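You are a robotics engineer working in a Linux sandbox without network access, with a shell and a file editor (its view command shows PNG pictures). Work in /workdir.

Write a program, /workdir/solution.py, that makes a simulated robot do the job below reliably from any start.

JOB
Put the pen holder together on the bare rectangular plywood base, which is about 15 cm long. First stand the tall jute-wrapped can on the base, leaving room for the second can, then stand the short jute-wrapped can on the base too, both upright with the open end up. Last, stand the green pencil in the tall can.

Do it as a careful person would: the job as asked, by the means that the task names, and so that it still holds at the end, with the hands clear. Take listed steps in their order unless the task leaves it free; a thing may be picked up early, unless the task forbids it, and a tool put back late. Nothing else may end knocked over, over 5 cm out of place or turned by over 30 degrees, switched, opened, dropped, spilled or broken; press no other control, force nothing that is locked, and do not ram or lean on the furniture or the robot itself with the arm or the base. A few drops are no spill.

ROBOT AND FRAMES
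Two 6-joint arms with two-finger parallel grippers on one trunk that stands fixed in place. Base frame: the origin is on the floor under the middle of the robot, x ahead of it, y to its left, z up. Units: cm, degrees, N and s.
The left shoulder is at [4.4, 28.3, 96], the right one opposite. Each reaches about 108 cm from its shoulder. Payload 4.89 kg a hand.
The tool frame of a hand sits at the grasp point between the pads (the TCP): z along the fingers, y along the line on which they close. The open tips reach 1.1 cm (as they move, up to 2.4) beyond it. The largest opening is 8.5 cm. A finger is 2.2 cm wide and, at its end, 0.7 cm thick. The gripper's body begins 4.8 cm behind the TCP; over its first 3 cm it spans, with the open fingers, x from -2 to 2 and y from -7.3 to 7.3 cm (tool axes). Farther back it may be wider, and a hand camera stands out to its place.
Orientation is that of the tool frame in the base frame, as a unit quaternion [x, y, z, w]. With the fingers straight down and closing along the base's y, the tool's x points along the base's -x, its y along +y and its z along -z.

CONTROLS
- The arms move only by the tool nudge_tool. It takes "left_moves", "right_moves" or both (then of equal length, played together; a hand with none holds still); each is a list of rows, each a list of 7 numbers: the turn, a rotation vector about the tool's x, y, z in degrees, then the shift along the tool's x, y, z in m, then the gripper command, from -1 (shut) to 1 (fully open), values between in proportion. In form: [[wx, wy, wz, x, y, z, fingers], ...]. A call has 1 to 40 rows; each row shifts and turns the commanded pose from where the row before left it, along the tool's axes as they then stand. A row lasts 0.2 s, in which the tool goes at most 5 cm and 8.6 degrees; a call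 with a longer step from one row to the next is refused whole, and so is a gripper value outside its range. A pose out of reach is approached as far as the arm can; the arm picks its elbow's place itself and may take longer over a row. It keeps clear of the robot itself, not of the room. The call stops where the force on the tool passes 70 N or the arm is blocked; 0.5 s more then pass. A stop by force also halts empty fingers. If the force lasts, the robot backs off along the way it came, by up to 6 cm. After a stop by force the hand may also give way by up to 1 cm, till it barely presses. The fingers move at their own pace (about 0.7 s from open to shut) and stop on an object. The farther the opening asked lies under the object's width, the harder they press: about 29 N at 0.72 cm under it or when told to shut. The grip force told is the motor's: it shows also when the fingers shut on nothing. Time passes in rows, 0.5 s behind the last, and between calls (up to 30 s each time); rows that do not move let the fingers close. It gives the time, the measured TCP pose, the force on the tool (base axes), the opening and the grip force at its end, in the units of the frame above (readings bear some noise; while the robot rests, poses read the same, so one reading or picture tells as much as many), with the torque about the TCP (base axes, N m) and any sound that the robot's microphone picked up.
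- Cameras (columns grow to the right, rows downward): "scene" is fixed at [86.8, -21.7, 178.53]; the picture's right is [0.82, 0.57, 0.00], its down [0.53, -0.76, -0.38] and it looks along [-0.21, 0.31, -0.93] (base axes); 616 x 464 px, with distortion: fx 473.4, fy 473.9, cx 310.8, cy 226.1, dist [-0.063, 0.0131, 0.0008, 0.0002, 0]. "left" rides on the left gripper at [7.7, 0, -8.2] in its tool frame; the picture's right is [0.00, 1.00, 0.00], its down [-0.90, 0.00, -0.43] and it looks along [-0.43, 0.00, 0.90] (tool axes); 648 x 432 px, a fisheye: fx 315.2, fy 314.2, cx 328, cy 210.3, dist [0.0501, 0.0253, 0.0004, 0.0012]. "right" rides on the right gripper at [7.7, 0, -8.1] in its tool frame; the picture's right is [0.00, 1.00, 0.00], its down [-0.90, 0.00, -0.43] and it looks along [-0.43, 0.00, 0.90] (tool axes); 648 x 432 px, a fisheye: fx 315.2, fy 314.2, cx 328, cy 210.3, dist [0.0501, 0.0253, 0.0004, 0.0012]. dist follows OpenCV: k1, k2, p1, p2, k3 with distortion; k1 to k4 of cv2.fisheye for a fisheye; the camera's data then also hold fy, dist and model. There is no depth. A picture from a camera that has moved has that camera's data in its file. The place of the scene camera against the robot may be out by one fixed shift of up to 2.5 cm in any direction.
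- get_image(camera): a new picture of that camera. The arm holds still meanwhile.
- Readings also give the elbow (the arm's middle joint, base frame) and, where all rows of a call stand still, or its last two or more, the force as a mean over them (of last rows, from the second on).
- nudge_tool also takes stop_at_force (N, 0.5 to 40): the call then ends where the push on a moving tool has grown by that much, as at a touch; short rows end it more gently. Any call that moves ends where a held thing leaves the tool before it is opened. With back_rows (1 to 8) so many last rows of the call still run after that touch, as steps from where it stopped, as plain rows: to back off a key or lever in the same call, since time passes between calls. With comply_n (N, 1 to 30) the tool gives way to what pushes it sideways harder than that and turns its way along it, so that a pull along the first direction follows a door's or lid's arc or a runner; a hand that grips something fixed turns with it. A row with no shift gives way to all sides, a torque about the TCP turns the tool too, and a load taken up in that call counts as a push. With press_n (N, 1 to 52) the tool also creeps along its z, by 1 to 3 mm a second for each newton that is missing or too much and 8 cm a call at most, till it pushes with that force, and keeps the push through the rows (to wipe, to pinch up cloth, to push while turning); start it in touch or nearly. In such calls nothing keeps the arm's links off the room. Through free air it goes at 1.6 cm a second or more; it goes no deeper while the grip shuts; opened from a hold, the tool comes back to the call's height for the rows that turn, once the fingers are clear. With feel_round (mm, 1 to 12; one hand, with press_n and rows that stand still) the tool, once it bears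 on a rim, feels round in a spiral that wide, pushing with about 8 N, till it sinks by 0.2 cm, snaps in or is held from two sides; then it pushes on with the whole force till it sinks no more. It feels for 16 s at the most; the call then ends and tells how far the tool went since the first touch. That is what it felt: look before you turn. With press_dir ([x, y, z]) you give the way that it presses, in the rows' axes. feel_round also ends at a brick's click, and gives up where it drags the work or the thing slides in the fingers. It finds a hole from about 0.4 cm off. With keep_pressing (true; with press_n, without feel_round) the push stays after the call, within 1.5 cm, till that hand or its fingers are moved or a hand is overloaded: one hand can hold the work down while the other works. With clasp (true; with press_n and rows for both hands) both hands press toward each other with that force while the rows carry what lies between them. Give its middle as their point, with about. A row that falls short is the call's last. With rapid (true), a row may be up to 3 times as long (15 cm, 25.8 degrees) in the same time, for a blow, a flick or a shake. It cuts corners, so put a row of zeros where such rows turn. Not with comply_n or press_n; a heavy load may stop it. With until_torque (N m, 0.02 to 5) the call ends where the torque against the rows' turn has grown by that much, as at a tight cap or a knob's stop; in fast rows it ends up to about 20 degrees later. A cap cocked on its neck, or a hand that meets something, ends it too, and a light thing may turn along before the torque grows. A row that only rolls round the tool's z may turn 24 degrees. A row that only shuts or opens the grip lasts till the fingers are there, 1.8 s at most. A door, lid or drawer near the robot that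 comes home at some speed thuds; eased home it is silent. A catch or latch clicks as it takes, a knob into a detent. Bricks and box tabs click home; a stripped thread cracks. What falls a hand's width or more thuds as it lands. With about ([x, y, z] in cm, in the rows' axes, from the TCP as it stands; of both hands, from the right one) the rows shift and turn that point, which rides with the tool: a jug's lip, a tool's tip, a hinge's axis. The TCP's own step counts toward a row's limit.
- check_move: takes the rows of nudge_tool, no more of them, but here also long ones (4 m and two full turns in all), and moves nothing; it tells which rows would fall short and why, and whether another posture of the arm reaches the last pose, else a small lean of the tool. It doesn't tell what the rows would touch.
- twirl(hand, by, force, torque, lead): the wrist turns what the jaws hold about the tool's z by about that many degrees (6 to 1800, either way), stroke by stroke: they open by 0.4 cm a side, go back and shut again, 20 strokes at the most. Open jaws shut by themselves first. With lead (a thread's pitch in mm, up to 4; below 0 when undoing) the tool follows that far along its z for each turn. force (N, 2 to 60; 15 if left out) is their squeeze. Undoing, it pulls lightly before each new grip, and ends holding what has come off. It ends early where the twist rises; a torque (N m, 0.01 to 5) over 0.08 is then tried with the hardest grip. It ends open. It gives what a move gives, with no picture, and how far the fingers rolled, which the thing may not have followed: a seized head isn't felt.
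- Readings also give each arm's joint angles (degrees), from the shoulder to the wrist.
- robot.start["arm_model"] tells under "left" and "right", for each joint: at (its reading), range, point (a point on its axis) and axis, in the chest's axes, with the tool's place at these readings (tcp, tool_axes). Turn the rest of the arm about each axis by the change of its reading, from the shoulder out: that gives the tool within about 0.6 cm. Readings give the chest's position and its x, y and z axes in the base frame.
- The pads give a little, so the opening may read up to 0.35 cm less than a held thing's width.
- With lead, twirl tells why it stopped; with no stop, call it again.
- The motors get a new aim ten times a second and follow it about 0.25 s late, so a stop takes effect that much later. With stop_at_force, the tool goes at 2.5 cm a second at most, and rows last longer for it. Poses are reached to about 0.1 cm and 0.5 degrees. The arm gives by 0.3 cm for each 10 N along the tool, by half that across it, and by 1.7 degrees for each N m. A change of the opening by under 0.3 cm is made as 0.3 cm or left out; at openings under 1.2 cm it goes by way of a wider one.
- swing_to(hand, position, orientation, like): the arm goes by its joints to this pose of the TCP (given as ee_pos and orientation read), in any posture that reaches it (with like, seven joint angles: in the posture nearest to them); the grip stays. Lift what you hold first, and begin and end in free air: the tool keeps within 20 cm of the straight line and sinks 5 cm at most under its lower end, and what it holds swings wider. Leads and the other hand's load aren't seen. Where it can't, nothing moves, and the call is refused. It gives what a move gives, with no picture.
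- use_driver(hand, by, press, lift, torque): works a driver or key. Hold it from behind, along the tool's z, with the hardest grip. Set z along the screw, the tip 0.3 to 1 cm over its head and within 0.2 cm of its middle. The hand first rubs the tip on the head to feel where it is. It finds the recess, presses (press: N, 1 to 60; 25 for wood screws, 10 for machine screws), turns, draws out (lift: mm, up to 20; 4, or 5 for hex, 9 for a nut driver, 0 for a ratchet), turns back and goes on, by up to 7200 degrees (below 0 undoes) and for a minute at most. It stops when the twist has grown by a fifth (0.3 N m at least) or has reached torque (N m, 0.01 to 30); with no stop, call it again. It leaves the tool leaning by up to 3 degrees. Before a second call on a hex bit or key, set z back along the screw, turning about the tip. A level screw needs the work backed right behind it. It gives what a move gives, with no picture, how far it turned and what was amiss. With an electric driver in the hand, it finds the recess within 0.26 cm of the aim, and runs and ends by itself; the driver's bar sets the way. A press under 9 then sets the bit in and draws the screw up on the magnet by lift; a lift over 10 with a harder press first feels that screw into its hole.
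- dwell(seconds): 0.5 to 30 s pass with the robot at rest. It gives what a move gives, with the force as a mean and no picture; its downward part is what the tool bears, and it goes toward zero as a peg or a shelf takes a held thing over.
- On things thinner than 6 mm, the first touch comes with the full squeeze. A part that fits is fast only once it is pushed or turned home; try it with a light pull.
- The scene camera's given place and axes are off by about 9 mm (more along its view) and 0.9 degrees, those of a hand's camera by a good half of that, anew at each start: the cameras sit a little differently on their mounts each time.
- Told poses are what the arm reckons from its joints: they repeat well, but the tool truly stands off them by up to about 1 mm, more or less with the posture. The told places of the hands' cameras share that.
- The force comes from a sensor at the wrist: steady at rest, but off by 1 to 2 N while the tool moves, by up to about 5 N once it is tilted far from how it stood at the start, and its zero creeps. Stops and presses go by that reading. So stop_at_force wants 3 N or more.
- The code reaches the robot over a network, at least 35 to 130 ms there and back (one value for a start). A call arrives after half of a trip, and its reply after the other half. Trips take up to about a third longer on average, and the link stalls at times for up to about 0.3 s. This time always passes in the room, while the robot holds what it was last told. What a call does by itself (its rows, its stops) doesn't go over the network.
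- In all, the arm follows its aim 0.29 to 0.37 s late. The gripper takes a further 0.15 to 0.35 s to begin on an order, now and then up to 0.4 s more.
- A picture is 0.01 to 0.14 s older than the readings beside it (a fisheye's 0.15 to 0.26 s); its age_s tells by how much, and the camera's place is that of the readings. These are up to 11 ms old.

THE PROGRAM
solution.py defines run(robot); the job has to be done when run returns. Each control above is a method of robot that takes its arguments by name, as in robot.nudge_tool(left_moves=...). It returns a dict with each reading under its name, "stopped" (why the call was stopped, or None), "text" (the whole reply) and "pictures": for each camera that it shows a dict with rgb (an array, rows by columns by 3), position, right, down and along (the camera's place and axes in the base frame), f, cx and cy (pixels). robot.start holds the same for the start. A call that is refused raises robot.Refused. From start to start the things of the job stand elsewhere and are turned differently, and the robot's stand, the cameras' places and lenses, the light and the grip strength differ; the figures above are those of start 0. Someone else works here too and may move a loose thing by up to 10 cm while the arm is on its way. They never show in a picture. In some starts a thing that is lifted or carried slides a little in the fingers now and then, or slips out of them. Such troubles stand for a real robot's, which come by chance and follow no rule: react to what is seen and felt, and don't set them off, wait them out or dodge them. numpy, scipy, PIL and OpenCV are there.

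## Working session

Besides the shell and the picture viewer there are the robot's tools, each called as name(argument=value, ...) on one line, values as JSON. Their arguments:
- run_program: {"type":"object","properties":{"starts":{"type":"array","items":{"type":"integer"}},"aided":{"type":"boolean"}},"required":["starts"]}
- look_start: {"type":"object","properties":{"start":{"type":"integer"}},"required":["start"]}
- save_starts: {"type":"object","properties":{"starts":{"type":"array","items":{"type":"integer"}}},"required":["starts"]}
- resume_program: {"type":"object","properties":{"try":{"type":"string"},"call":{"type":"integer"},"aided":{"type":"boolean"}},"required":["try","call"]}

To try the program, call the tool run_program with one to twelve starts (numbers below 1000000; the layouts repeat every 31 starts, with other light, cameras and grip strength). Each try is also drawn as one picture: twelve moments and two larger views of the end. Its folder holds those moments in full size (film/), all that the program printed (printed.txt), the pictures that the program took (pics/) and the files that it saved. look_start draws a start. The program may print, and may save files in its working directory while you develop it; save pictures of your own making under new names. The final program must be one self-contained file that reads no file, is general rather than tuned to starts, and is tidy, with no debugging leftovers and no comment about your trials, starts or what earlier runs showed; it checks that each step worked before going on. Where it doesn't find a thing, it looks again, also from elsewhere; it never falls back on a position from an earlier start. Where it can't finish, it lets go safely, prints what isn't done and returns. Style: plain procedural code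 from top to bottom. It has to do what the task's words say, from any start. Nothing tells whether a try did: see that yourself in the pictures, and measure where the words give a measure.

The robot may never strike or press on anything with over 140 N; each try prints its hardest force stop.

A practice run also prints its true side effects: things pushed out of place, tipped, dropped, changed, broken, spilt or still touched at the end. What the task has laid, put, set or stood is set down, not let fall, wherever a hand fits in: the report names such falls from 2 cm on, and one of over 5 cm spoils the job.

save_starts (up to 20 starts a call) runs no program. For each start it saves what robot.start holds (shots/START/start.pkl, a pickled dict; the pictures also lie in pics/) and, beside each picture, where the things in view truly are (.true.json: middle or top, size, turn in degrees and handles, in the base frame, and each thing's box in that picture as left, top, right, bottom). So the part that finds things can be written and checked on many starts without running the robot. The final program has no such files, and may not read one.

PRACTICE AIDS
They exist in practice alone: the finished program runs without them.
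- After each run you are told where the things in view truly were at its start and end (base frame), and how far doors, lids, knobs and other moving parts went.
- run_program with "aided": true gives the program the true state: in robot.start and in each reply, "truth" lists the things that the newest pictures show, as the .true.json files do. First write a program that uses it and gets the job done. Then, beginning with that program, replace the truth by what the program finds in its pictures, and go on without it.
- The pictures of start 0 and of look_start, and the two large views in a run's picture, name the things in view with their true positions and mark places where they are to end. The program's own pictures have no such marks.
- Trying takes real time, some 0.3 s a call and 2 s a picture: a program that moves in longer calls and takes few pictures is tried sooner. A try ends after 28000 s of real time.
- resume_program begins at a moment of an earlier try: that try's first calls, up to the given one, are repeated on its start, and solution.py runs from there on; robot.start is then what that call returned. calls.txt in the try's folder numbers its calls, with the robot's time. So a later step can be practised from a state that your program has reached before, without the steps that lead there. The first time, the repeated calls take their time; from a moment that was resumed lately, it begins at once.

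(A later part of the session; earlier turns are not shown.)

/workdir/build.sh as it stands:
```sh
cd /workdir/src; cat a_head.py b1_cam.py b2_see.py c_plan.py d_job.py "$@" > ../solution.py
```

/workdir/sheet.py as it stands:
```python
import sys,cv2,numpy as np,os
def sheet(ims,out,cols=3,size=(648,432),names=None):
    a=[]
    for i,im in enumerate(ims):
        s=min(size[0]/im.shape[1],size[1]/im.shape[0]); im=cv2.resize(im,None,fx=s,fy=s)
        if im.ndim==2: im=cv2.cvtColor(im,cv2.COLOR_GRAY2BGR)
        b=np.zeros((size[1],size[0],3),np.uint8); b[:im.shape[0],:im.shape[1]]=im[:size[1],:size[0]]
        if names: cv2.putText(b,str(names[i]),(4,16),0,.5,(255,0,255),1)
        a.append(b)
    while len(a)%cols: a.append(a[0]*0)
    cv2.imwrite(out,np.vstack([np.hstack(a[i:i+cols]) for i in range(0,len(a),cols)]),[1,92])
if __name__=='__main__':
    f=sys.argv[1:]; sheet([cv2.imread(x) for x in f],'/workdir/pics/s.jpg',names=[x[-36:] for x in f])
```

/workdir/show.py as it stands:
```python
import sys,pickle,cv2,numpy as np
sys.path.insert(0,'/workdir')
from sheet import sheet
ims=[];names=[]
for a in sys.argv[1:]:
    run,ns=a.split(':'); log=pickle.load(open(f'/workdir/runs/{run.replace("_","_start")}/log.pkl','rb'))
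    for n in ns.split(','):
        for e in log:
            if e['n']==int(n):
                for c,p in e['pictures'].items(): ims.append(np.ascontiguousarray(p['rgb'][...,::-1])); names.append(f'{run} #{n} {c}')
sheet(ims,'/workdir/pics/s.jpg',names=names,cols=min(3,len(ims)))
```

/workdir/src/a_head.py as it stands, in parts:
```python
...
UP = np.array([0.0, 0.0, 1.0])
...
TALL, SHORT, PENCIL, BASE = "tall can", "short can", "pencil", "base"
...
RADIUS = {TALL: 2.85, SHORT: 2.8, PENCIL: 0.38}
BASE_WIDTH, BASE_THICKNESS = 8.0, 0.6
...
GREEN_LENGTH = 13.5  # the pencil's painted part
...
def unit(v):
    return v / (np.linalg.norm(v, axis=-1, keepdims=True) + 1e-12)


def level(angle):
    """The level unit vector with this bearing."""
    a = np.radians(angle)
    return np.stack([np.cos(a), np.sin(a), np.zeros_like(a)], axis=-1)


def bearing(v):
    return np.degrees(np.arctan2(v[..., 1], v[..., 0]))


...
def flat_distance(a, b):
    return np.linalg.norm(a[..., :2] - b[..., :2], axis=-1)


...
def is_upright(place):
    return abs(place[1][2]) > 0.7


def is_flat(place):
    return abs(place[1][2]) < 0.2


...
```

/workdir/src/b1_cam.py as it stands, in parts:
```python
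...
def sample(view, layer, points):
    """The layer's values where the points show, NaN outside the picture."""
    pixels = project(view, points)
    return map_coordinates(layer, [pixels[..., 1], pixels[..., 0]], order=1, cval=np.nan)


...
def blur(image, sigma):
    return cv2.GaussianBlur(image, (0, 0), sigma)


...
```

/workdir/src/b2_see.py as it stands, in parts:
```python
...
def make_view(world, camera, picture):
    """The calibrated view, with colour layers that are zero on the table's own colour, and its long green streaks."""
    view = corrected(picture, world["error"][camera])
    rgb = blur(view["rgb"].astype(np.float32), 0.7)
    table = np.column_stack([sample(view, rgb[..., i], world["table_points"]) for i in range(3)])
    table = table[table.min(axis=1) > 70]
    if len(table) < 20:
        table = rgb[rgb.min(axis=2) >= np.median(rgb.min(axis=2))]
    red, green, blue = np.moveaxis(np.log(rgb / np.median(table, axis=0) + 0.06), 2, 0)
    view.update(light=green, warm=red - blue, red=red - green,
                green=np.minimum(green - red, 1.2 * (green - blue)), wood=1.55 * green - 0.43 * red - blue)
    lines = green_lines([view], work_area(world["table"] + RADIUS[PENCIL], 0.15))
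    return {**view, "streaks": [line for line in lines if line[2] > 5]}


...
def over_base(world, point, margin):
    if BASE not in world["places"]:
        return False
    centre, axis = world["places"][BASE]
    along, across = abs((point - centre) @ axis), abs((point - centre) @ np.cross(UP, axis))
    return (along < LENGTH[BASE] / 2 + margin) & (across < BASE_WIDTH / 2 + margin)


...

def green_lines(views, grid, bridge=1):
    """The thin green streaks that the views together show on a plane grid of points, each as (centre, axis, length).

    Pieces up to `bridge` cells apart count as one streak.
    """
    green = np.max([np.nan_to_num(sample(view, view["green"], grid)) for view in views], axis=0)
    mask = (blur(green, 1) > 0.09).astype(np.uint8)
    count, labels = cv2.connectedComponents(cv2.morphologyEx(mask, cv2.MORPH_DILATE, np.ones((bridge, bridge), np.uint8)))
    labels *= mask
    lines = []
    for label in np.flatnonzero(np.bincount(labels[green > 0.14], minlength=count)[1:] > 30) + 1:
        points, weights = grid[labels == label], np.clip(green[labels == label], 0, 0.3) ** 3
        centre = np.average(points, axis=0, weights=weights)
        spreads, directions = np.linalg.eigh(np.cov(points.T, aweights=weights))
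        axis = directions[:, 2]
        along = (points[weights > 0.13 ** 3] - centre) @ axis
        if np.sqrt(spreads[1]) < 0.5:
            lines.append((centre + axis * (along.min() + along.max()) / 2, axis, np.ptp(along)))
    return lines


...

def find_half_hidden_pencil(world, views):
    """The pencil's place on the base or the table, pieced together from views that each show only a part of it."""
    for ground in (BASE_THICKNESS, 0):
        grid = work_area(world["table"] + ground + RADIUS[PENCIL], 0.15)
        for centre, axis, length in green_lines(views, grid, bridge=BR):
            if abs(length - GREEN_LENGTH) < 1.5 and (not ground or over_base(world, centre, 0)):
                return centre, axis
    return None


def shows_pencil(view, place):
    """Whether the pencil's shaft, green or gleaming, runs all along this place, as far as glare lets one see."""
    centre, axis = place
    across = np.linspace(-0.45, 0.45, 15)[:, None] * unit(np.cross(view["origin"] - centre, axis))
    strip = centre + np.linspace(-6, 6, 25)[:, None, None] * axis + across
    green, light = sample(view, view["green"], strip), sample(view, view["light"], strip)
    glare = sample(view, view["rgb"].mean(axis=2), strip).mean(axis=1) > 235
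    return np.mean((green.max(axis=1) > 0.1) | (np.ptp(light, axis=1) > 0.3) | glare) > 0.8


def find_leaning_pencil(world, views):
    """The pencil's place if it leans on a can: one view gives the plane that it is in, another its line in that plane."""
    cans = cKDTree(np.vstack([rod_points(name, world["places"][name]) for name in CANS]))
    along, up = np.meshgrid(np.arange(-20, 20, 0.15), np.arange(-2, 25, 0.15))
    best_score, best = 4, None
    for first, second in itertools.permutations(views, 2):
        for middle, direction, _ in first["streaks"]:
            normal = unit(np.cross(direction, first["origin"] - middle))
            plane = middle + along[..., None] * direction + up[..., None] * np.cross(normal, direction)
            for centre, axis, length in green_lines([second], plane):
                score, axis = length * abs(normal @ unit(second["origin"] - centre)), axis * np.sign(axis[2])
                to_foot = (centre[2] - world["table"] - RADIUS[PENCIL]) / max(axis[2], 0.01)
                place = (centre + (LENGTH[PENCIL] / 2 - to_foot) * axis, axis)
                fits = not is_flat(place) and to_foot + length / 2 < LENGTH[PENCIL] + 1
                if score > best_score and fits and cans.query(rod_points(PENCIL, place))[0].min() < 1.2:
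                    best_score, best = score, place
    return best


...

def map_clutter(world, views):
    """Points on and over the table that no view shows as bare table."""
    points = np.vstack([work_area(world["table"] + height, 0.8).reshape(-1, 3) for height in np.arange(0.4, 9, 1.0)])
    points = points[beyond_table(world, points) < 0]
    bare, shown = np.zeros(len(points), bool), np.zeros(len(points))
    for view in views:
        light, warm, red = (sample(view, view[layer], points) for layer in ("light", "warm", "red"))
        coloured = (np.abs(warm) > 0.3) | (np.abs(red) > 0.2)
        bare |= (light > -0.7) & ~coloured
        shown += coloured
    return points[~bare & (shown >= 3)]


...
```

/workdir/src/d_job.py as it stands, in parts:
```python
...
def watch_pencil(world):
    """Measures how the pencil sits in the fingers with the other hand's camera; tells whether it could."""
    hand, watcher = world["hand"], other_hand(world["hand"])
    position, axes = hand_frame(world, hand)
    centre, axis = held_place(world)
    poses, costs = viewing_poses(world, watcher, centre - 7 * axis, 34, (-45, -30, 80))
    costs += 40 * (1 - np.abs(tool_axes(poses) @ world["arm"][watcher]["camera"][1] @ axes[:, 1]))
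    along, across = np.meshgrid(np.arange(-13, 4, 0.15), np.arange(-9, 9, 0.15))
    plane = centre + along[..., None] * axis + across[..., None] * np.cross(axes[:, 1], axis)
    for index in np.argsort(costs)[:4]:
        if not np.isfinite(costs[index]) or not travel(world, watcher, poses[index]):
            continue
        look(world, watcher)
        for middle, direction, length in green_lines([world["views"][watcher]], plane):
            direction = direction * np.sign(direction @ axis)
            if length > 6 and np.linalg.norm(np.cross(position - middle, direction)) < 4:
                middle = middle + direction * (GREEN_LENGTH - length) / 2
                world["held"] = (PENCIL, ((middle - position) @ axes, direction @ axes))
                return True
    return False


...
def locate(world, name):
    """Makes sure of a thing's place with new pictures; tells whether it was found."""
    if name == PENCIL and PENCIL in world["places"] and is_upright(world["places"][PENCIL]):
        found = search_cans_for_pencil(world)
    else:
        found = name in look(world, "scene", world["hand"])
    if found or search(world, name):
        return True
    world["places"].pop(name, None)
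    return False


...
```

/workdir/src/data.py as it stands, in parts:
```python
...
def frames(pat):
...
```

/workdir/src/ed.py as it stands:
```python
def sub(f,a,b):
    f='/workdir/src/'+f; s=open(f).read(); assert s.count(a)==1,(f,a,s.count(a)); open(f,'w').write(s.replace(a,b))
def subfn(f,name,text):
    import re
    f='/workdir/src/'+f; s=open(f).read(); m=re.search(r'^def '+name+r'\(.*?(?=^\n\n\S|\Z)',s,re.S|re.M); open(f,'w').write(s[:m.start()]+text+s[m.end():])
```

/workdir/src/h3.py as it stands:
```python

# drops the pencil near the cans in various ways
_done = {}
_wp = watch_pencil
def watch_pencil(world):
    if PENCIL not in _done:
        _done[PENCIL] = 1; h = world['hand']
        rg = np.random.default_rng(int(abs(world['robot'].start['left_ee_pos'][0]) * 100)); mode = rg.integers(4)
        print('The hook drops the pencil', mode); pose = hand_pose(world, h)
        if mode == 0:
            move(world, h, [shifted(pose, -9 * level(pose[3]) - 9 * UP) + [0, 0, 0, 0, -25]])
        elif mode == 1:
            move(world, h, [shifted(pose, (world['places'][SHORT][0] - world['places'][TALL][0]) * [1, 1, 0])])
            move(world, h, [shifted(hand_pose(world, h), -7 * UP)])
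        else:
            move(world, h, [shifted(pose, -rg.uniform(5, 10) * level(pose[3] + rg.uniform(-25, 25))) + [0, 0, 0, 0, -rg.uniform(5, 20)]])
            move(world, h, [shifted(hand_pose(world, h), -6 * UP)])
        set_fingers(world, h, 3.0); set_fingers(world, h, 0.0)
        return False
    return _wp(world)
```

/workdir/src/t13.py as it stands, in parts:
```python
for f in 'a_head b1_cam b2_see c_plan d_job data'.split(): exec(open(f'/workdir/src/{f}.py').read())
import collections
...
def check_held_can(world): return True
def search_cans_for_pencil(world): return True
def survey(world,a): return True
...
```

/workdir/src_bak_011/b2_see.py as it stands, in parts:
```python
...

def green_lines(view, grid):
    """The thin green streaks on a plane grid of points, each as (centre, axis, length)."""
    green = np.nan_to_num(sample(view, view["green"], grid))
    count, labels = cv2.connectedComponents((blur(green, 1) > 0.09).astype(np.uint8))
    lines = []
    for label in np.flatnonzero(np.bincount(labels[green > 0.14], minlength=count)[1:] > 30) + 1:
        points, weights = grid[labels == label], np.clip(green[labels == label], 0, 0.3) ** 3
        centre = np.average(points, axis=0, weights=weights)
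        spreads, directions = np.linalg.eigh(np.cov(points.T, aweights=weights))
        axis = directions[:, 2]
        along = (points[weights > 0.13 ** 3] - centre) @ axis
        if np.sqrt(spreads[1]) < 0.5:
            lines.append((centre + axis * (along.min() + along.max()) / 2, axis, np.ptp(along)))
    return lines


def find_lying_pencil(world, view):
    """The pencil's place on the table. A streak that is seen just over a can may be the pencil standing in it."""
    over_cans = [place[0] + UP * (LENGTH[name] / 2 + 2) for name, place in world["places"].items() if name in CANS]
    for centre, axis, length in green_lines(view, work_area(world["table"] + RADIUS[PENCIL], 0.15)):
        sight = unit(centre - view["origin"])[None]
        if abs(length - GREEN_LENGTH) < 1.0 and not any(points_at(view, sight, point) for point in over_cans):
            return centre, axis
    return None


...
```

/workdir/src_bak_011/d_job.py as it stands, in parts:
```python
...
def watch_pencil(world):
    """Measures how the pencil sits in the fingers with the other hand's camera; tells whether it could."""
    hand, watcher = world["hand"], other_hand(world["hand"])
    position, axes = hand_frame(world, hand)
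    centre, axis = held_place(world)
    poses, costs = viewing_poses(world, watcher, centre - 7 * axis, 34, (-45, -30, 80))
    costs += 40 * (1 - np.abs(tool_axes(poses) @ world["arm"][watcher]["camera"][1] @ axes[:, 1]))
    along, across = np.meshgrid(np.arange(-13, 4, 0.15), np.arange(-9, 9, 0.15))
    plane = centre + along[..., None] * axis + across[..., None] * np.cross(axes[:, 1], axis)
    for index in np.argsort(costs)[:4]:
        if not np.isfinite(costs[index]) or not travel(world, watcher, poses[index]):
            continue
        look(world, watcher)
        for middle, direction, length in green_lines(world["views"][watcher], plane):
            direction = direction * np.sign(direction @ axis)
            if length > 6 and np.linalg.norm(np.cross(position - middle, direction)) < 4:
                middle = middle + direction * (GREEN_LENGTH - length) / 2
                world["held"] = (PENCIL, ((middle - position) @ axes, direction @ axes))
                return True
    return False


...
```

```bash
cd /workdir/src && cat > /tmp/e5.py <<'EOF'
import sys; sys.path.insert(0,'/workdir/src')
from ed import *
sub('b2_see.py','''def green_lines(views, grid, bridge=1):
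    """The thin green streaks that the views together show on a plane grid of points, each as (centre, axis, length).

    Pieces up to `bridge` cells apart count as one streak.
    """
    green = np.max([np.nan_to_num(sample(view, view["green"], grid)) for view in views], axis=0)
    mask = (blur(green, 1) > 0.09).astype(np.uint8)
    count, labels = cv2.connectedComponents(cv2.morphologyEx(mask, cv2.MORPH_DILATE, np.ones((bridge, bridge), np.uint8)))
    labels *= mask
''','''def green_lines(view, grid):
    """The thin green streaks on a plane grid of points, each as (centre, axis, length)."""
    green = np.nan_to_num(sample(view, view["green"], grid))
    count, labels = cv2.connectedComponents((blur(green, 1) > 0.09).astype(np.uint8))
''')
sub('b2_see.py','green_lines([view], work_area','green_lines(view, work_area')
sub('b2_see.py','green_lines([second], plane)','green_lines(second, plane)')
sub('d_job.py','green_lines([world["views"][watcher]], plane)','green_lines(world["views"][watcher], plane)')
import re
s=open('b2_see.py').read(); s=re.sub(r'def find_half_hidden_pencil.*?\n\n\n','',s,flags=re.S,count=1); open('b2_see.py','w').write(s)
sub('b2_see.py','def map_clutter(','''def find_pencil_between_cans(world, views):
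    """The pencil's place if it lies across the base in the gap between the cans, which hide a part of it."""
    tall, short = world["places"][TALL][0], world["places"][SHORT][0]
    gap = np.append((tall + short)[:2] / 2, world["table"] + BASE_THICKNESS + RADIUS[PENCIL])
    axes, along = level(bearing(tall - short) + np.arange(60, 121, 1.5)), np.arange(-15, 15, 0.25)
    lines = gap + along[:, None] * axes[:, None]
    green = np.max([np.nan_to_num(sample(view, view["green"], lines)) for view in views], axis=0)
    best = np.clip(green, 0, 0.3).sum(axis=1).argmax()
    shown = along[green[best] > 0.13]
    if len(shown) < 32 or abs(np.ptp(shown) - GREEN_LENGTH) > 2:
        return None
    return gap + axes[best] * (shown.min() + shown.max()) / 2, axes[best]


def map_clutter(''')
sub('d_job.py','find_half_hidden_pencil','find_pencil_between_cans')
sub('d_job.py','''    if name == PENCIL and PENCIL in world["places"] and is_upright(world["places"][PENCIL]):
''','''    last = world["places"].get(name)
    if name == PENCIL and last and (not is_flat(last) or over_base(world, last[0], 3)):
''')
s=open('e_dev.py').read().replace('find_half_hidden_pencil','find_pencil_between_cans'); open('e_dev.py','w').write(s)
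EOF
python /tmp/e5.py && cat > h5.py <<'EOF'

# sets the tall can down near the middle of the base without noticing at first
_ds = do_step; _gp = goal_place; _st = {'on': 1}
def goal_place(world, places, name, tall_end):
    g = _gp(world, places, name, tall_end)
    return (g[0] + 0.75 * (places[BASE][0] - g[0]) * [1, 1, 0], g[1]) if name == TALL and _st['on'] else g
_cc = carry_can
def carry_can(world, *a):
    n = world['held'][0]; _cc(world, *a)
    if n == SHORT: _st['on'] = 0
EOF
sh ../build.sh e_dev.py h3.py h5.py; sed -i 's/^def search_cans_for_pencil(world): return True/def search_cans_for_pencil(world): return True/' t13.py; nproc; for a in 0 1 2 3; do timeout 500 python t13.py "range($a*25,$a*25+25)" > /tmp/p$a 2>&1 & done; wait; cat /tmp/p[0-3]
```

```text
2
10 False ['NOPICK pencil'] b(84,12,54) t(72,26,0) s(72,-3,0) p(106,-5,116)
Counter({'ok': 24, 'tip short can': 1, 'FAIL': 1, 'NOPICK pencil': 1, 'relay short can': 1, 'relay pencil': 1})
Counter({'ok': 25, 'relay pencil': 4, 'relay short can': 1})
Counter({'ok': 25, 'relay short can': 1, 'tip tall can': 1})
Counter({'ok': 25, 'relay pencil': 2, 'tip tall can': 1})
```

run_program(starts=[43,68,69,76,78,79,80,81], aided=true)

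```text
start 43: the program ran to its end; ended at 563 s after 386 calls; force stops 0; side effects: none; picture: runs/015_start43/film.png
truly, at the start (base frame, cm): tall jute-wrapped can middle [71.5, 32.9, 83.8], turned -79.0 degrees; plywood base middle [92.7, 11.1, 78.3], turned -163.0 degrees; short jute-wrapped can middle [81.9, -27.4, 81.5], turned -24.0 degrees; pencil middle [74.4, 17.3, 78.4], turned 83.0 degrees
truly, at the end (base frame, cm): tall jute-wrapped can middle [96.0, 12.2, 84.4], turned -78.0 degrees; plywood base middle [92.7, 11.1, 78.3], turned -163.0 degrees; short jute-wrapped can middle [89.7, 10.3, 82.1], turned -3.0 degrees; pencil middle [94.8, 11.0, 88.1], turned -143.0 degrees
truly, parts that move: glue gun trigger turns from 0 (shut) to 24 (open) degrees: -0 at the start, -0 to -0 on the way, -0 at the end; loaded hot glue stick slides from 0 (shut) to 46 (open) mm: 0 at the start, 0 to 0 on the way, 0 at the end
cpu 39.5

start 68: the program ran to its end; ended at 728 s after 538 calls; force stops 0; side effects: none; picture: runs/015_start68/film.png
truly, at the start (base frame, cm): tall jute-wrapped can middle [67.1, 20.7, 83.8], turned -169.0 degrees; plywood base middle [84.8, -1.8, 78.3], turned 128.0 degrees; short jute-wrapped can middle [91.1, -16.9, 81.5], turned 113.0 degrees; pencil middle [76.0, -16.1, 78.4], turned 174.0 degrees
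truly, at the end (base frame, cm): tall jute-wrapped can middle [86.7, -3.8, 84.4], turned -169.0 degrees; plywood base middle [84.5, -1.4, 78.3], turned 128.0 degrees; short jute-wrapped can middle [82.6, 1.2, 82.1], turned 105.0 degrees; pencil middle [92.7, -7.1, 78.4], turned 28.0 degrees
truly, parts that move: glue gun trigger turns from 0 (shut) to 24 (open) degrees: -0 at the start, -0 to -0 on the way, -0 at the end; loaded hot glue stick slides from 0 (shut) to 46 (open) mm: 0 at the start, 0 to 0 on the way, 0 at the end
cpu 58.4

start 69: the program ran to its end; ended at 393 s after 279 calls; force stops 0; side effects: none; picture: runs/015_start69/film.png
truly, at the start (base frame, cm): tall jute-wrapped can middle [73.5, 29.6, 83.8], turned -3.0 degrees; plywood base middle [89.3, -7.8, 78.3], turned -146.0 degrees; short jute-wrapped can middle [90.3, -24.3, 81.5], turned 40.0 degrees; pencil middle [74.9, 16.6, 78.4], turned 132.0 degrees
truly, at the end (base frame, cm): tall jute-wrapped can middle [92.2, -5.6, 84.4], turned -5.0 degrees; plywood base middle [89.3, -7.8, 78.3], turned -146.0 degrees; short jute-wrapped can middle [86.7, -9.5, 82.1], turned 43.0 degrees; pencil middle [91.3, -4.3, 88.1], turned -70.0 degrees
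truly, parts that move: glue gun trigger turns from 0 (shut) to 24 (open) degrees: -0 at the start, -0 to -0 on the way, -0 at the end; loaded hot glue stick slides from 0 (shut) to 46 (open) mm: 0 at the start, 0 to 0 on the way, 0 at the end
cpu 27.5

start 76: the program ran to its end; ended at 443 s after 299 calls; force stops 0; side effects: none; picture: runs/015_start76/film.png
truly, at the start (base frame, cm): tall jute-wrapped can middle [71.4, 18.3, 83.8], turned 110.0 degrees; plywood base middle [98.4, 14.3, 78.3], turned -40.0 degrees; short jute-wrapped can middle [103.1, -10.6, 81.5], turned 166.0 degrees; pencil middle [78.3, 2.1, 78.4], turned 116.0 degrees
truly, at the end (base frame, cm): tall jute-wrapped can middle [101.0, 12.2, 84.4], turned 111.0 degrees; plywood base middle [98.4, 14.3, 78.3], turned -40.0 degrees; short jute-wrapped can middle [95.8, 16.4, 82.1], turned 168.0 degrees; pencil middle [102.5, 12.9, 88.1], turned 29.0 degrees
truly, parts that move: glue gun trigger turns from 0 (shut) to 24 (open) degrees: -0 at the start, -0 to -0 on the way, -0 at the end; loaded hot glue stick slides from 0 (shut) to 46 (open) mm: 0 at the start, 0 to 0 on the way, 0 at the end
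cpu 30.0

start 78: the program ran to its end; ended at 1300 s after 871 calls; force stops 0; side effects: none; picture: runs/015_start78/film.png
truly, at the start (base frame, cm): tall jute-wrapped can middle [80.3, 18.4, 83.8], turned 72.0 degrees; plywood base middle [97.5, 12.7, 78.3], turned 120.0 degrees; short jute-wrapped can middle [76.5, -35.0, 81.5], turned -20.0 degrees; pencil middle [84.6, -21.6, 78.4], turned 41.0 degrees
truly, at the end (base frame, cm): tall jute-wrapped can middle [99.4, 9.9, 84.4], turned 72.0 degrees; plywood base middle [97.5, 12.7, 78.3], turned 120.0 degrees; short jute-wrapped can middle [96.0, 15.5, 82.1], turned -20.0 degrees; pencil middle [94.9, 17.7, 86.3], turned -68.0 degrees
truly, parts that move: glue gun trigger turns from 0 (shut) to 24 (open) degrees: -0 at the start, -0 to -0 on the way, -0 at the end; loaded hot glue stick slides from 0 (shut) to 46 (open) mm: 0 at the start, 0 to 0 on the way, 0 at the end
cpu 88.5

start 79: the program ran to its end; ended at 1052 s after 761 calls; force stops 0; side effects: none; picture: runs/015_start79/film.png
truly, at the start (base frame, cm): tall jute-wrapped can middle [83.9, 18.2, 83.8], turned -171.0 degrees; plywood base middle [94.8, -6.0, 78.3], turned 8.0 degrees; short jute-wrapped can middle [66.8, -27.4, 81.5], turned 96.0 degrees; pencil middle [69.8, 1.1, 78.4], turned -91.0 degrees
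truly, at the end (base frame, cm): tall jute-wrapped can middle [98.2, -5.5, 84.4], turned -171.0 degrees; plywood base middle [94.8, -6.0, 78.3], turned 8.0 degrees; short jute-wrapped can middle [91.7, -6.3, 82.1], turned 118.0 degrees; pencil middle [97.5, -7.0, 88.1], turned -107.0 degrees
truly, parts that move: glue gun trigger turns from 0 (shut) to 24 (open) degrees: -0 at the start, -0 to -0 on the way, -0 at the end; loaded hot glue stick slides from 0 (shut) to 46 (open) mm: 0 at the start, 0 to 0 on the way, 0 at the end
cpu 76.1

start 80: the program ran to its end; ended at 382 s after 266 calls; force stops 0; side effects: none; picture: runs/015_start80/film.png
truly, at the start (base frame, cm): tall jute-wrapped can middle [78.7, 6.5, 83.8], turned 82.0 degrees; plywood base middle [93.3, 15.6, 78.3], turned -145.0 degrees; short jute-wrapped can middle [71.4, -10.5, 81.5], turned -12.0 degrees; pencil middle [72.4, -3.4, 78.4], turned 1.0 degrees
truly, at the end (base frame, cm): tall jute-wrapped can middle [96.2, 17.6, 84.4], turned 82.0 degrees; plywood base middle [93.3, 15.6, 78.3], turned -145.0 degrees; short jute-wrapped can middle [90.8, 13.9, 82.1], turned -12.0 degrees; pencil middle [94.6, 18.3, 88.1], turned -23.0 degrees
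truly, parts that move: glue gun trigger turns from 0 (shut) to 24 (open) degrees: -0 at the start, -0 to -0 on the way, -0 at the end
cpu 27.1

start 81: the program ran to its end; ended at 362 s after 251 calls; force stops 0; side effects: none; picture: runs/015_start81/film.png
truly, at the start (base frame, cm): tall jute-wrapped can middle [107.7, 16.7, 83.8], turned 10.0 degrees; plywood base middle [89.9, 3.9, 78.3], turned -48.0 degrees; short jute-wrapped can middle [84.8, -10.6, 81.5], turned -173.0 degrees; pencil middle [76.9, 18.6, 78.4], turned 149.0 degrees
truly, at the end (base frame, cm): tall jute-wrapped can middle [92.3, 1.6, 84.4], turned -5.0 degrees; plywood base middle [89.9, 3.8, 78.3], turned -48.0 degrees; short jute-wrapped can middle [87.8, 6.4, 82.1], turned -173.0 degrees; pencil middle [93.3, 2.8, 88.1], turned 50.0 degrees
truly, parts that move: glue gun trigger turns from 0 (shut) to 24 (open) degrees: -0 at the start, -0 to -0 on the way, -0 at the end; loaded hot glue stick slides from 0 (shut) to 46 (open) mm: 0 at the start, 0 to 0 on the way, 0 at the end
cpu 24.7
```

```bash
cd /workdir && for s in 68 78 79; do echo == $s; grep -A900 'hook drops the pencil' runs/015_start$s/trace.txt | grep -vE 'find_.*None| look |let_go|heard' | sed 's/<[a-z_<]*//' | awk '{k=$0; sub(/#[0-9]+/,"",k); if(!(k in s)){s[k]=1; print}}' | head -24 | cut -c1-170; done; grep 'TRUE base' runs/015_start{68,81}/trace.txt | cut -c1-200 | head -5;  grep -E 'transfer|plan_route|STOP' runs/015_start68/trace.txt | sed -n 7,16p | cut -c1-170
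```

```text
== 68
The hook drops the pencil 2
  #214 t=283.5 move: TRUE pencil ([83.4, -11.0, 101.2], 56.0, 75) [92.8, 109.7] in right [-4.13  0.14  4.59] open 0.68
  #215 t=285.0 move: TRUE pencil ([83.4, -10.9, 95.2], 56.0, 75) [86.8, 103.7] in right [-4.1   0.05  4.59] open 0.68
  #216 t=286.9 set_fingers: TRUE pencil ([92.6, -7.0, 78.4], 28.0, 108) [77.9, 78.9] in right [-11.34   5.08  22.05] open 3.0
#246 search_cans_for_pencil () -> True 
#246 plan_transfer  -> (51.34 [ 86.04 -10.44  80.58  27.96  50.     0.    32.    23.32] [72.43  5.8  80.58 80.   50.    0.   32.   11.19] ([73.81 13.6  78.48] [-0.17 -0.9
#258 reach_for (pencil [ 86.04 -10.44  80.58  27.96  50.  ]) -> True 
#259 lower_to_touch (left [ 86.04 -10.44  80.58  27.96  50.  ] 0.80) -> True 
#264 grip (pencil [ 86.04 -10.44  80.58  27.96  50.  ]) -> False 
#267 plan_transfer  -> (inf None None None) 
#271 search (pencil) -> True 
#537 do_step (pencil 0) -> False 
Not in place: pencil
== 78
The hook drops the pencil 1
  #206 t=287.9 move: TRUE pencil ([95.6, 15.8, 102.6], 164.0, 90) [94.0, 111.2] in right [-3.28 -0.04  4.2 ] open 0.76
  #207 t=289.4 move: TRUE pencil ([95.6, 15.7, 95.5], 166.0, 90) [86.9, 104.1] in right [-3.35 -0.09  4.2 ] open 0.76
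  #208 t=291.4 set_fingers: TRUE pencil ([94.9, 17.7, 86.3], -68.0, 87) [79.0, 93.7] in right [-11.16  -1.88   9.18] open 3.0
#240 find_leaning_pencil  -> ([95.02 17.17 85.52] [-0.21  0.52  0.83]) 
#240 search_cans_for_pencil () -> True 
#240 plan_transfer  -> (inf None None None) 
#283 search (pencil) -> False 
#310 find_leaning_pencil  -> ([94.98 17.23 85.56] [-0.21  0.51  0.83]) 
#380 find_leaning_pencil  -> ([94.99 17.22 85.55] [-0.21  0.51  0.83]) 
#450 find_leaning_pencil  -> ([94.98 17.17 85.52] [-0.21  0.52  0.83]) 
#520 find_leaning_pencil  -> ([94.99 17.18 85.52] [-0.21  0.52  0.83]) 
#590 find_leaning_pencil  -> ([94.99 17.26 85.55] [-0.21  0.51  0.83]) 
#660 find_leaning_pencil  -> ([95.   17.12 85.51] [-0.21  0.52  0.83]) 
#730 find_leaning_pencil  -> ([94.99 17.21 85.52] [-0.21  0.52  0.83]) 
#800 find_leaning_pencil  -> ([94.99 17.17 85.53] [-0.2   0.52  0.83]) 
#870 find_leaning_pencil  -> ([94.99 17.27 85.55] [-0.21  0.51  0.83]) 
#870 do_step (pencil 0) -> False 
Not in place: pencil
== 79
The hook drops the pencil 0
  #204 t=295.0 move: TRUE pencil ([91.1, 3.6, 92.1], -50.0, 65) [84.1, 100.1] in left [-4.07  0.11  4.6 ] open 0.68
  #205 t=296.9 set_fingers: TRUE pencil ([101.1, 0.4, 78.4], -23.0, 180) [78.0, 78.8] in left [-6.28 -5.89 20.64] open 3.01
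#238 search_cans_for_pencil () -> True 
#238 plan_transfer  -> (12.91 [ 96.78   2.23  80.76 156.61 -32.     0.    47.     6.3 ] [ 96.77  -3.69  93.66 307.5   58.     0.    47.     3.8 ] None) 
#248 reach_for (pencil [ 96.78   2.23  80.76 156.61 -32.  ]) -> False 
#251 plan_transfer  -> (15.91 [ 96.78   2.23  80.76 156.61 -32.     0.    47.     9.3 ] [ 96.77  -3.69  93.66 307.5   58.     0.    47.     3.8 ] None) 
#268 plan_transfer  -> (18.91 [ 96.78   2.23  80.76 156.61 -32.     0.    47.    12.3 ] [ 96.77  -3.69  93.66 307.5   58.     0.    47.     3.8 ] None) 
#281 plan_transfer  -> (20.04 [ 96.21   2.48  80.61 156.61 -46.     0.    45.    10.35] [ 96.66  -4.01  94.28 315.    44.     0.    45.     6.6 ] None) 
#291 reach_for (pencil [ 96.21   2.48  80.61 156.61 -46.  ]) -> False 
#298 search (pencil) -> True 
#324 plan_transfer  -> (20.74 [ 96.21   2.48  80.61 156.61 -46.     1.    45.    14.88] [96.87 -7.26 94.28 52.5  44.    1.   45.    4.52] None) 
#338 plan_transfer  -> (21.91 [ 96.78   2.23  80.76 156.61 -32.     0.    47.    15.3 ] [ 96.77  -3.69  93.66 307.5   58.     0.    47.     3.8 ] None) 
#352 plan_transfer  -> (23.04 [ 96.21   2.48  80.61 156.61 -46.     0.    45.    13.35] [ 96.66  -4.01  94.28 315.    44.     0.    45.     6.6 ] None) 
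#395 plan_transfer  -> (23.74 [ 96.21   2.48  80.61 156.61 -46.     1.    45.    17.88] [96.87 -7.26 94.28 52.5  44.    1.   45.    4.52] None) 
#409 plan_transfer  -> (24.91 [ 96.78   2.23  80.76 156.61 -32.     0.    47.    18.3 ] [ 96.77  -3.69  93.66 307.5   58.     0.    47.     3.8 ] None) 
#423 plan_transfer  -> (26.04 [ 96.21   2.48  80.61 156.61 -46.     0.    45.    16.35] [ 96.66  -4.01  94.28 315.    44.     0.    45.     6.6 ] None) 
#436 plan_transfer  -> (26.74 [ 96.21   2.48  80.61 156.61 -46.     1.    45.    20.88] [96.87 -7.26 94.28 52.5  44.    1.   45.    4.52] None) 
#450 plan_transfer  -> (27.91 [ 96.78   2.23  80.76 156.61 -32.     0.    47.    21.3 ] [ 96.77  -3.69  93.66 307.5   58.     0.    47.     3.8 ] None) 
#468 plan_transfer  -> (29.04 [ 96.21   2.48  80.61 156.61 -46.     0.    45.    19.35] [ 96.66  -4.01  94.28 315.    44.     0.    45.     6.6 ] None) 
#511 plan_transfer  -> (29.74 [ 96.21   2.48  80.61 156.61 -46.     1.    45.    23.88] [96.87 -7.26 94.28 52.5  44.    1.   45.    4.52] None) 
#558 plan_transfer  -> (30.91 [ 96.78   2.23  80.76 156.61 -32.     0.    47.    24.3 ] [ 96.77  -3.69  93.66 307.5   58.     0.    47.     3.8 ] None) 
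#575 plan_transfer  -> (32.04 [ 96.21   2.48  80.61 156.61 -46.     0.    45.    22.35] [ 96.66  -4.01  94.28 315.    44.     0.    45.     6.6 ] None) 
#618 plan_transfer  -> (32.74 [ 96.21   2.48  80.61 156.61 -46.     1.    45.    26.88] [96.87 -7.26 94.28 52.5  44.    1.   45.    4.52] None) 
runs/015_start68/trace.txt:  #117 t=164.9 set_fingers<grip<g<pick<do_step<g<do_step<g<do_job: TRUE base ([84.8, -1.9, 78.3], 128.0, 0) [78.0, 78.6] in left [-5.71 -0.67  7.46] open 5.68
runs/015_start68/trace.txt:  #262 t=349.7 set_fingers<let_go<g<grip<g<pick<do_step<g<do_job: TRUE base ([84.5, -1.4, 78.3], 128.0, 0) [78.0, 78.6] in left [-0.01 -8.77  4.33] open 2.4
runs/015_start81/trace.txt:  #105 t=142.4 set_fingers<grip<g<pick<do_step<g<do_step<g<do_job: TRUE base ([89.9, 3.8, 78.3], -48.0, 0) [78.0, 78.6] in left [-5.86 -0.74  7.3 ] open 5.7
#24 plan_transfer  -> (0.00 [67.17 20.56 87.1  15.   35.    0.   27.    0.  ] [85.46 -2.41 87.7  15.   35.    0.   27.    0.  ] None) 
#75 plan_transfer  -> (0.06 [ 91.09 -16.84  82.4  330.    35.     1.    27.     0.  ] [ 81.96   1.73  83.   307.5   35.     1.    27.     0.  ] None) 
#93 plan_route (right [ 82.06   1.74  84.47 307.5   35.25]) -> None 
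#103 plan_transfer  -> (0.00 [85.36 -2.45 87.67  7.5  34.57  0.   27.    0.  ] [86.81 -4.41 87.7   7.5  35.    0.   27.    0.  ] None) 
#130 plan_transfer  -> (1.98 [ 91.06 -16.91  82.39 330.    27.78   1.    26.     1.51] [ 82.74   0.74  83.   322.5   28.     1.    26.     0.47] None) 
#196 plan_transfer  -> (6.22 [ 70.54 -15.43  80.83 173.93 -25.     1.    48.     0.88] [85.33 -6.06 93.31 52.5  65.    1.   48.    3.52] None) 
#246 plan_transfer  -> (51.34 [ 86.04 -10.44  80.58  27.96  50.     0.    32.    23.32] [72.43  5.8  80.58 80.   50.    0.   32.   11.19] ([73.81 13.6  78.48] [-0.17 -0.9
#267 plan_transfer  -> (inf None None None) 
#297 plan_transfer  -> (inf None None None) 
#327 plan_transfer  -> (inf None None None) 
```

```bash
cd /workdir && grep -A900 'hook drops the pencil' runs/015_start79/trace.txt | sed -n '14,26p' | cut -c1-200; python show.py 015_79:242,246,289
```

```text
#238 search_cans_for_pencil () -> True 
#238 plan_transfer  -> (12.91 [ 96.78   2.23  80.76 156.61 -32.     0.    47.     6.3 ] [ 96.77  -3.69  93.66 307.5   58.     0.    47.     3.8 ] None) 
#242 look (scene left) -> {'base', 'short can', 'tall can', 'pencil'}  ERR pencil [ 0.57 -0.28  0.04]
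#246 look (scene left) -> {'short can', 'tall can'} 
#248 reach_for (pencil [ 96.78   2.23  80.76 156.61 -32.  ]) -> False 
#251 look (scene left) -> {'short can', 'tall can', 'pencil'}  ERR pencil [ 0.57 -0.28  0.04]
#251 plan_transfer  -> (15.91 [ 96.78   2.23  80.76 156.61 -32.     0.    47.     9.3 ] [ 96.77  -3.69  93.66 307.5   58.     0.    47.     3.8 ] None) 
#255 look (scene left) -> {'short can', 'tall can', 'pencil'}  ERR pencil [ 0.57 -0.28  0.04]
#259 look (scene left) -> {'short can', 'tall can', 'base'} 
#263 look (scene left) -> {'short can', 'tall can', 'base'} 
#265 reach_for (pencil [ 96.78   2.23  80.76 156.61 -32.  ]) -> False 
#268 look (scene left) -> {'base', 'short can', 'tall can', 'pencil'}  ERR pencil [ 0.57 -0.28  0.04]
#268 plan_transfer  -> (18.91 [ 96.78   2.23  80.76 156.61 -32.     0.    47.    12.3 ] [ 96.77  -3.69  93.66 307.5   58.     0.    47.     3.8 ] None) 
```

View /workdir/pics/s.jpg

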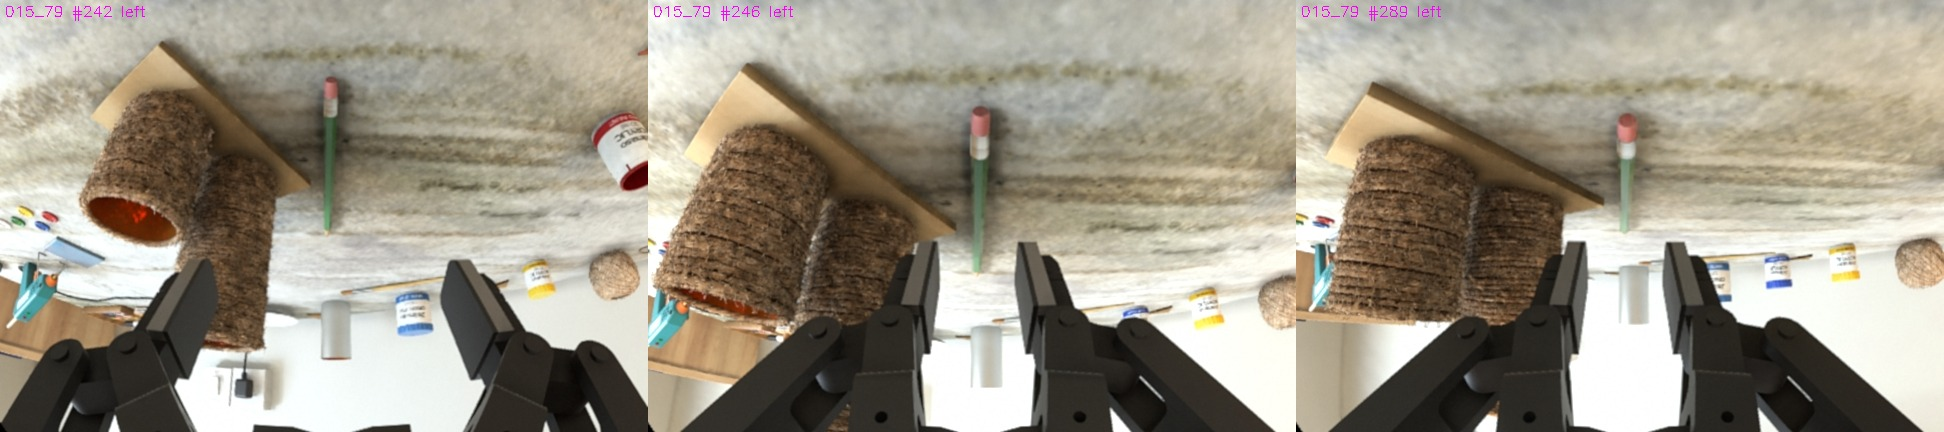

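```bash
cd /workdir/src && cat > t18.py <<'EOF'
for f in 'a_head b1_cam b2_see c_plan d_job data'.split(): exec(open(f'/workdir/src/{f}.py').read())
L=[]
for name,w,e,c,v,T in frames(sys.argv[1]):
    if 'is_still_there' not in e['stack'] or c=='scene' or PENCIL not in e['places']: continue
    p=e['places'][PENCIL]; tcp=np.array(e['reading'][c+'_ee_pos']); R=Rotation.from_quat(e['reading'][c+'_orientation']).as_matrix()
    if not is_flat(p) or abs((p[0]-tcp)@R[:,1])>1 or abs(p[1]@R[:,1])>.05 or flat_distance(tcp,p[0])>14: continue
    v=make_view(w,c,e['pictures'][c]); t=T[PENCIL]
    true=np.linalg.norm(np.cross(t['centre']-p[0],p[1])[2])<.6 and flat_distance(np.array(t['centre']),p[0])<1.5
    L.append((name,e['n'],{k:v[k] for k in ('rgb','origin','axes','dist','model','f','fy','cx','cy','green','light')},p,true,tcp[2]))
pickle.dump(L,open('/tmp/still.pkl','wb'))
print(len(L),sum(l[4] for l in L))
for name,n,view,place,true,z in L:
    if shows_pencil(view,place)!=true:
        centre, axis = place
        across = np.linspace(-0.45, 0.45, 15)[:, None] * unit(np.cross(view["origin"] - centre, axis))
        strip = centre + np.linspace(-6, 6, 25)[:, None, None] * axis + across
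        if n<300: print(name,n,true,z,sample(view,view['green'],strip).max(1)[::3],np.ptp(sample(view,view['light'],strip),axis=1)[::3])
EOF
python t18.py '00[789]_*,01[0-5]_*'
```

```text
Traceback (most recent call last):
  File "/workdir/src/t18.py", line 3, in <module>
    for name,w,e,c,v,T in frames(sys.argv[1]):
                          ~~~~~~^^^^^^^^^^^^^
  File "<string>", line 10, in frames
IndexError: list index out of range
```

```bash
cd /workdir/src && python t18.py '00[789]_*,01[01345]_*'
```

```text
331 327
009_start77 226 True 89.72 [0.28 0.26 0.22 0.13 0.15 0.12 0.09 0.1  0.05] [0.37 0.35 0.32 0.25 0.19 0.15 0.19 0.18 0.07]
010_start43 215 True 82.14 [ 0.12  0.07  0.08  0.09  0.08  0.07  0.04  0.01 -0.01] [0.51 0.77 0.55 0.52 0.43 0.42 0.32 0.24 0.23]
013_start41 204 False 84.57 [0.04 0.02 0.02 0.05 0.08 0.16 0.3  0.41 0.48] [0.62 0.65 0.62 0.75 0.63 0.44 0.29 0.13 0.43]
013_start41 208 False 81.87 [ 0.01  0.01  0.    0.    0.03  0.05  0.09  0.12 -0.06] [0.83 0.94 1.11 1.19 1.19 0.85 0.62 0.24 0.31]
014_start73 149 True 84.64 [0.29 0.28 0.16 0.13 0.08 0.11 0.06 0.08 0.04] [0.28 0.42 0.42 0.47 0.34 0.38 0.24 0.34 0.19]
015_start43 275 True 82.02 [ 0.03  0.02  0.03  0.03  0.05  0.02  0.03  0.06 -0.07] [0.47 0.45 0.29 0.35 0.23 0.26 0.51 0.29 0.13]
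015_start79 246 True 84.81 [0.12 0.12 0.08 0.07 0.12 0.17 0.18 0.23 0.26] [0.29 0.23 0.24 0.15 0.32 0.41 0.4  0.56 0.49]
015_start79 263 True 82.07 [0.06 0.06 0.05 0.03 0.06 0.08 0.11 0.17 0.17] [0.21 0.21 0.21 0.16 0.37 0.45 0.46 0.57 0.49]
015_start79 276 True 84.65 [0.13 0.13 0.08 0.09 0.1  0.15 0.21 0.23 0.29] [0.28 0.23 0.2  0.14 0.4  0.47 0.45 0.6  0.58]
015_start79 289 True 84.57 [0.02 0.01 0.01 0.01 0.03 0.07 0.1  0.14 0.11] [0.17 0.16 0.15 0.1  0.25 0.46 0.45 0.62 0.54]
```

```bash
cd /workdir/src && python - <<'EOF'
from ed import *
sub('b2_see.py','| glare) > 0.8','| glare) > 0.35')
sub('b2_see.py','''    """Whether the pencil's shaft, green or gleaming, runs all along this place, as far as glare lets one see."""''','''    """Whether the pencil's shaft, green or gleaming, runs along this place, as far as glare lets one see."""''')
for f in 'a_head b1_cam b2_see c_plan d_job data'.split(): exec(open(f'/workdir/src/{f}.py').read())
import collections
C=collections.Counter(); rg=np.random.default_rng(0)
for name,n,view,place,true,z in pickle.load(open('/tmp/still.pkl','rb')):
    if true:
        C['true',bool(shows_pencil(view,place))]+=1
        if not shows_pencil(view,place): print(name,n)
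        C['off',bool(shows_pencil(view,(place[0]+rg.choice([-1,1])*rg.uniform(3.5,6)*np.cross(UP,place[1]),place[1])))]+=1
print(C)
EOF
sh ../build.sh e_dev.py
```

```text
Counter({('true', True): 327, ('off', False): 203, ('off', True): 124})
```

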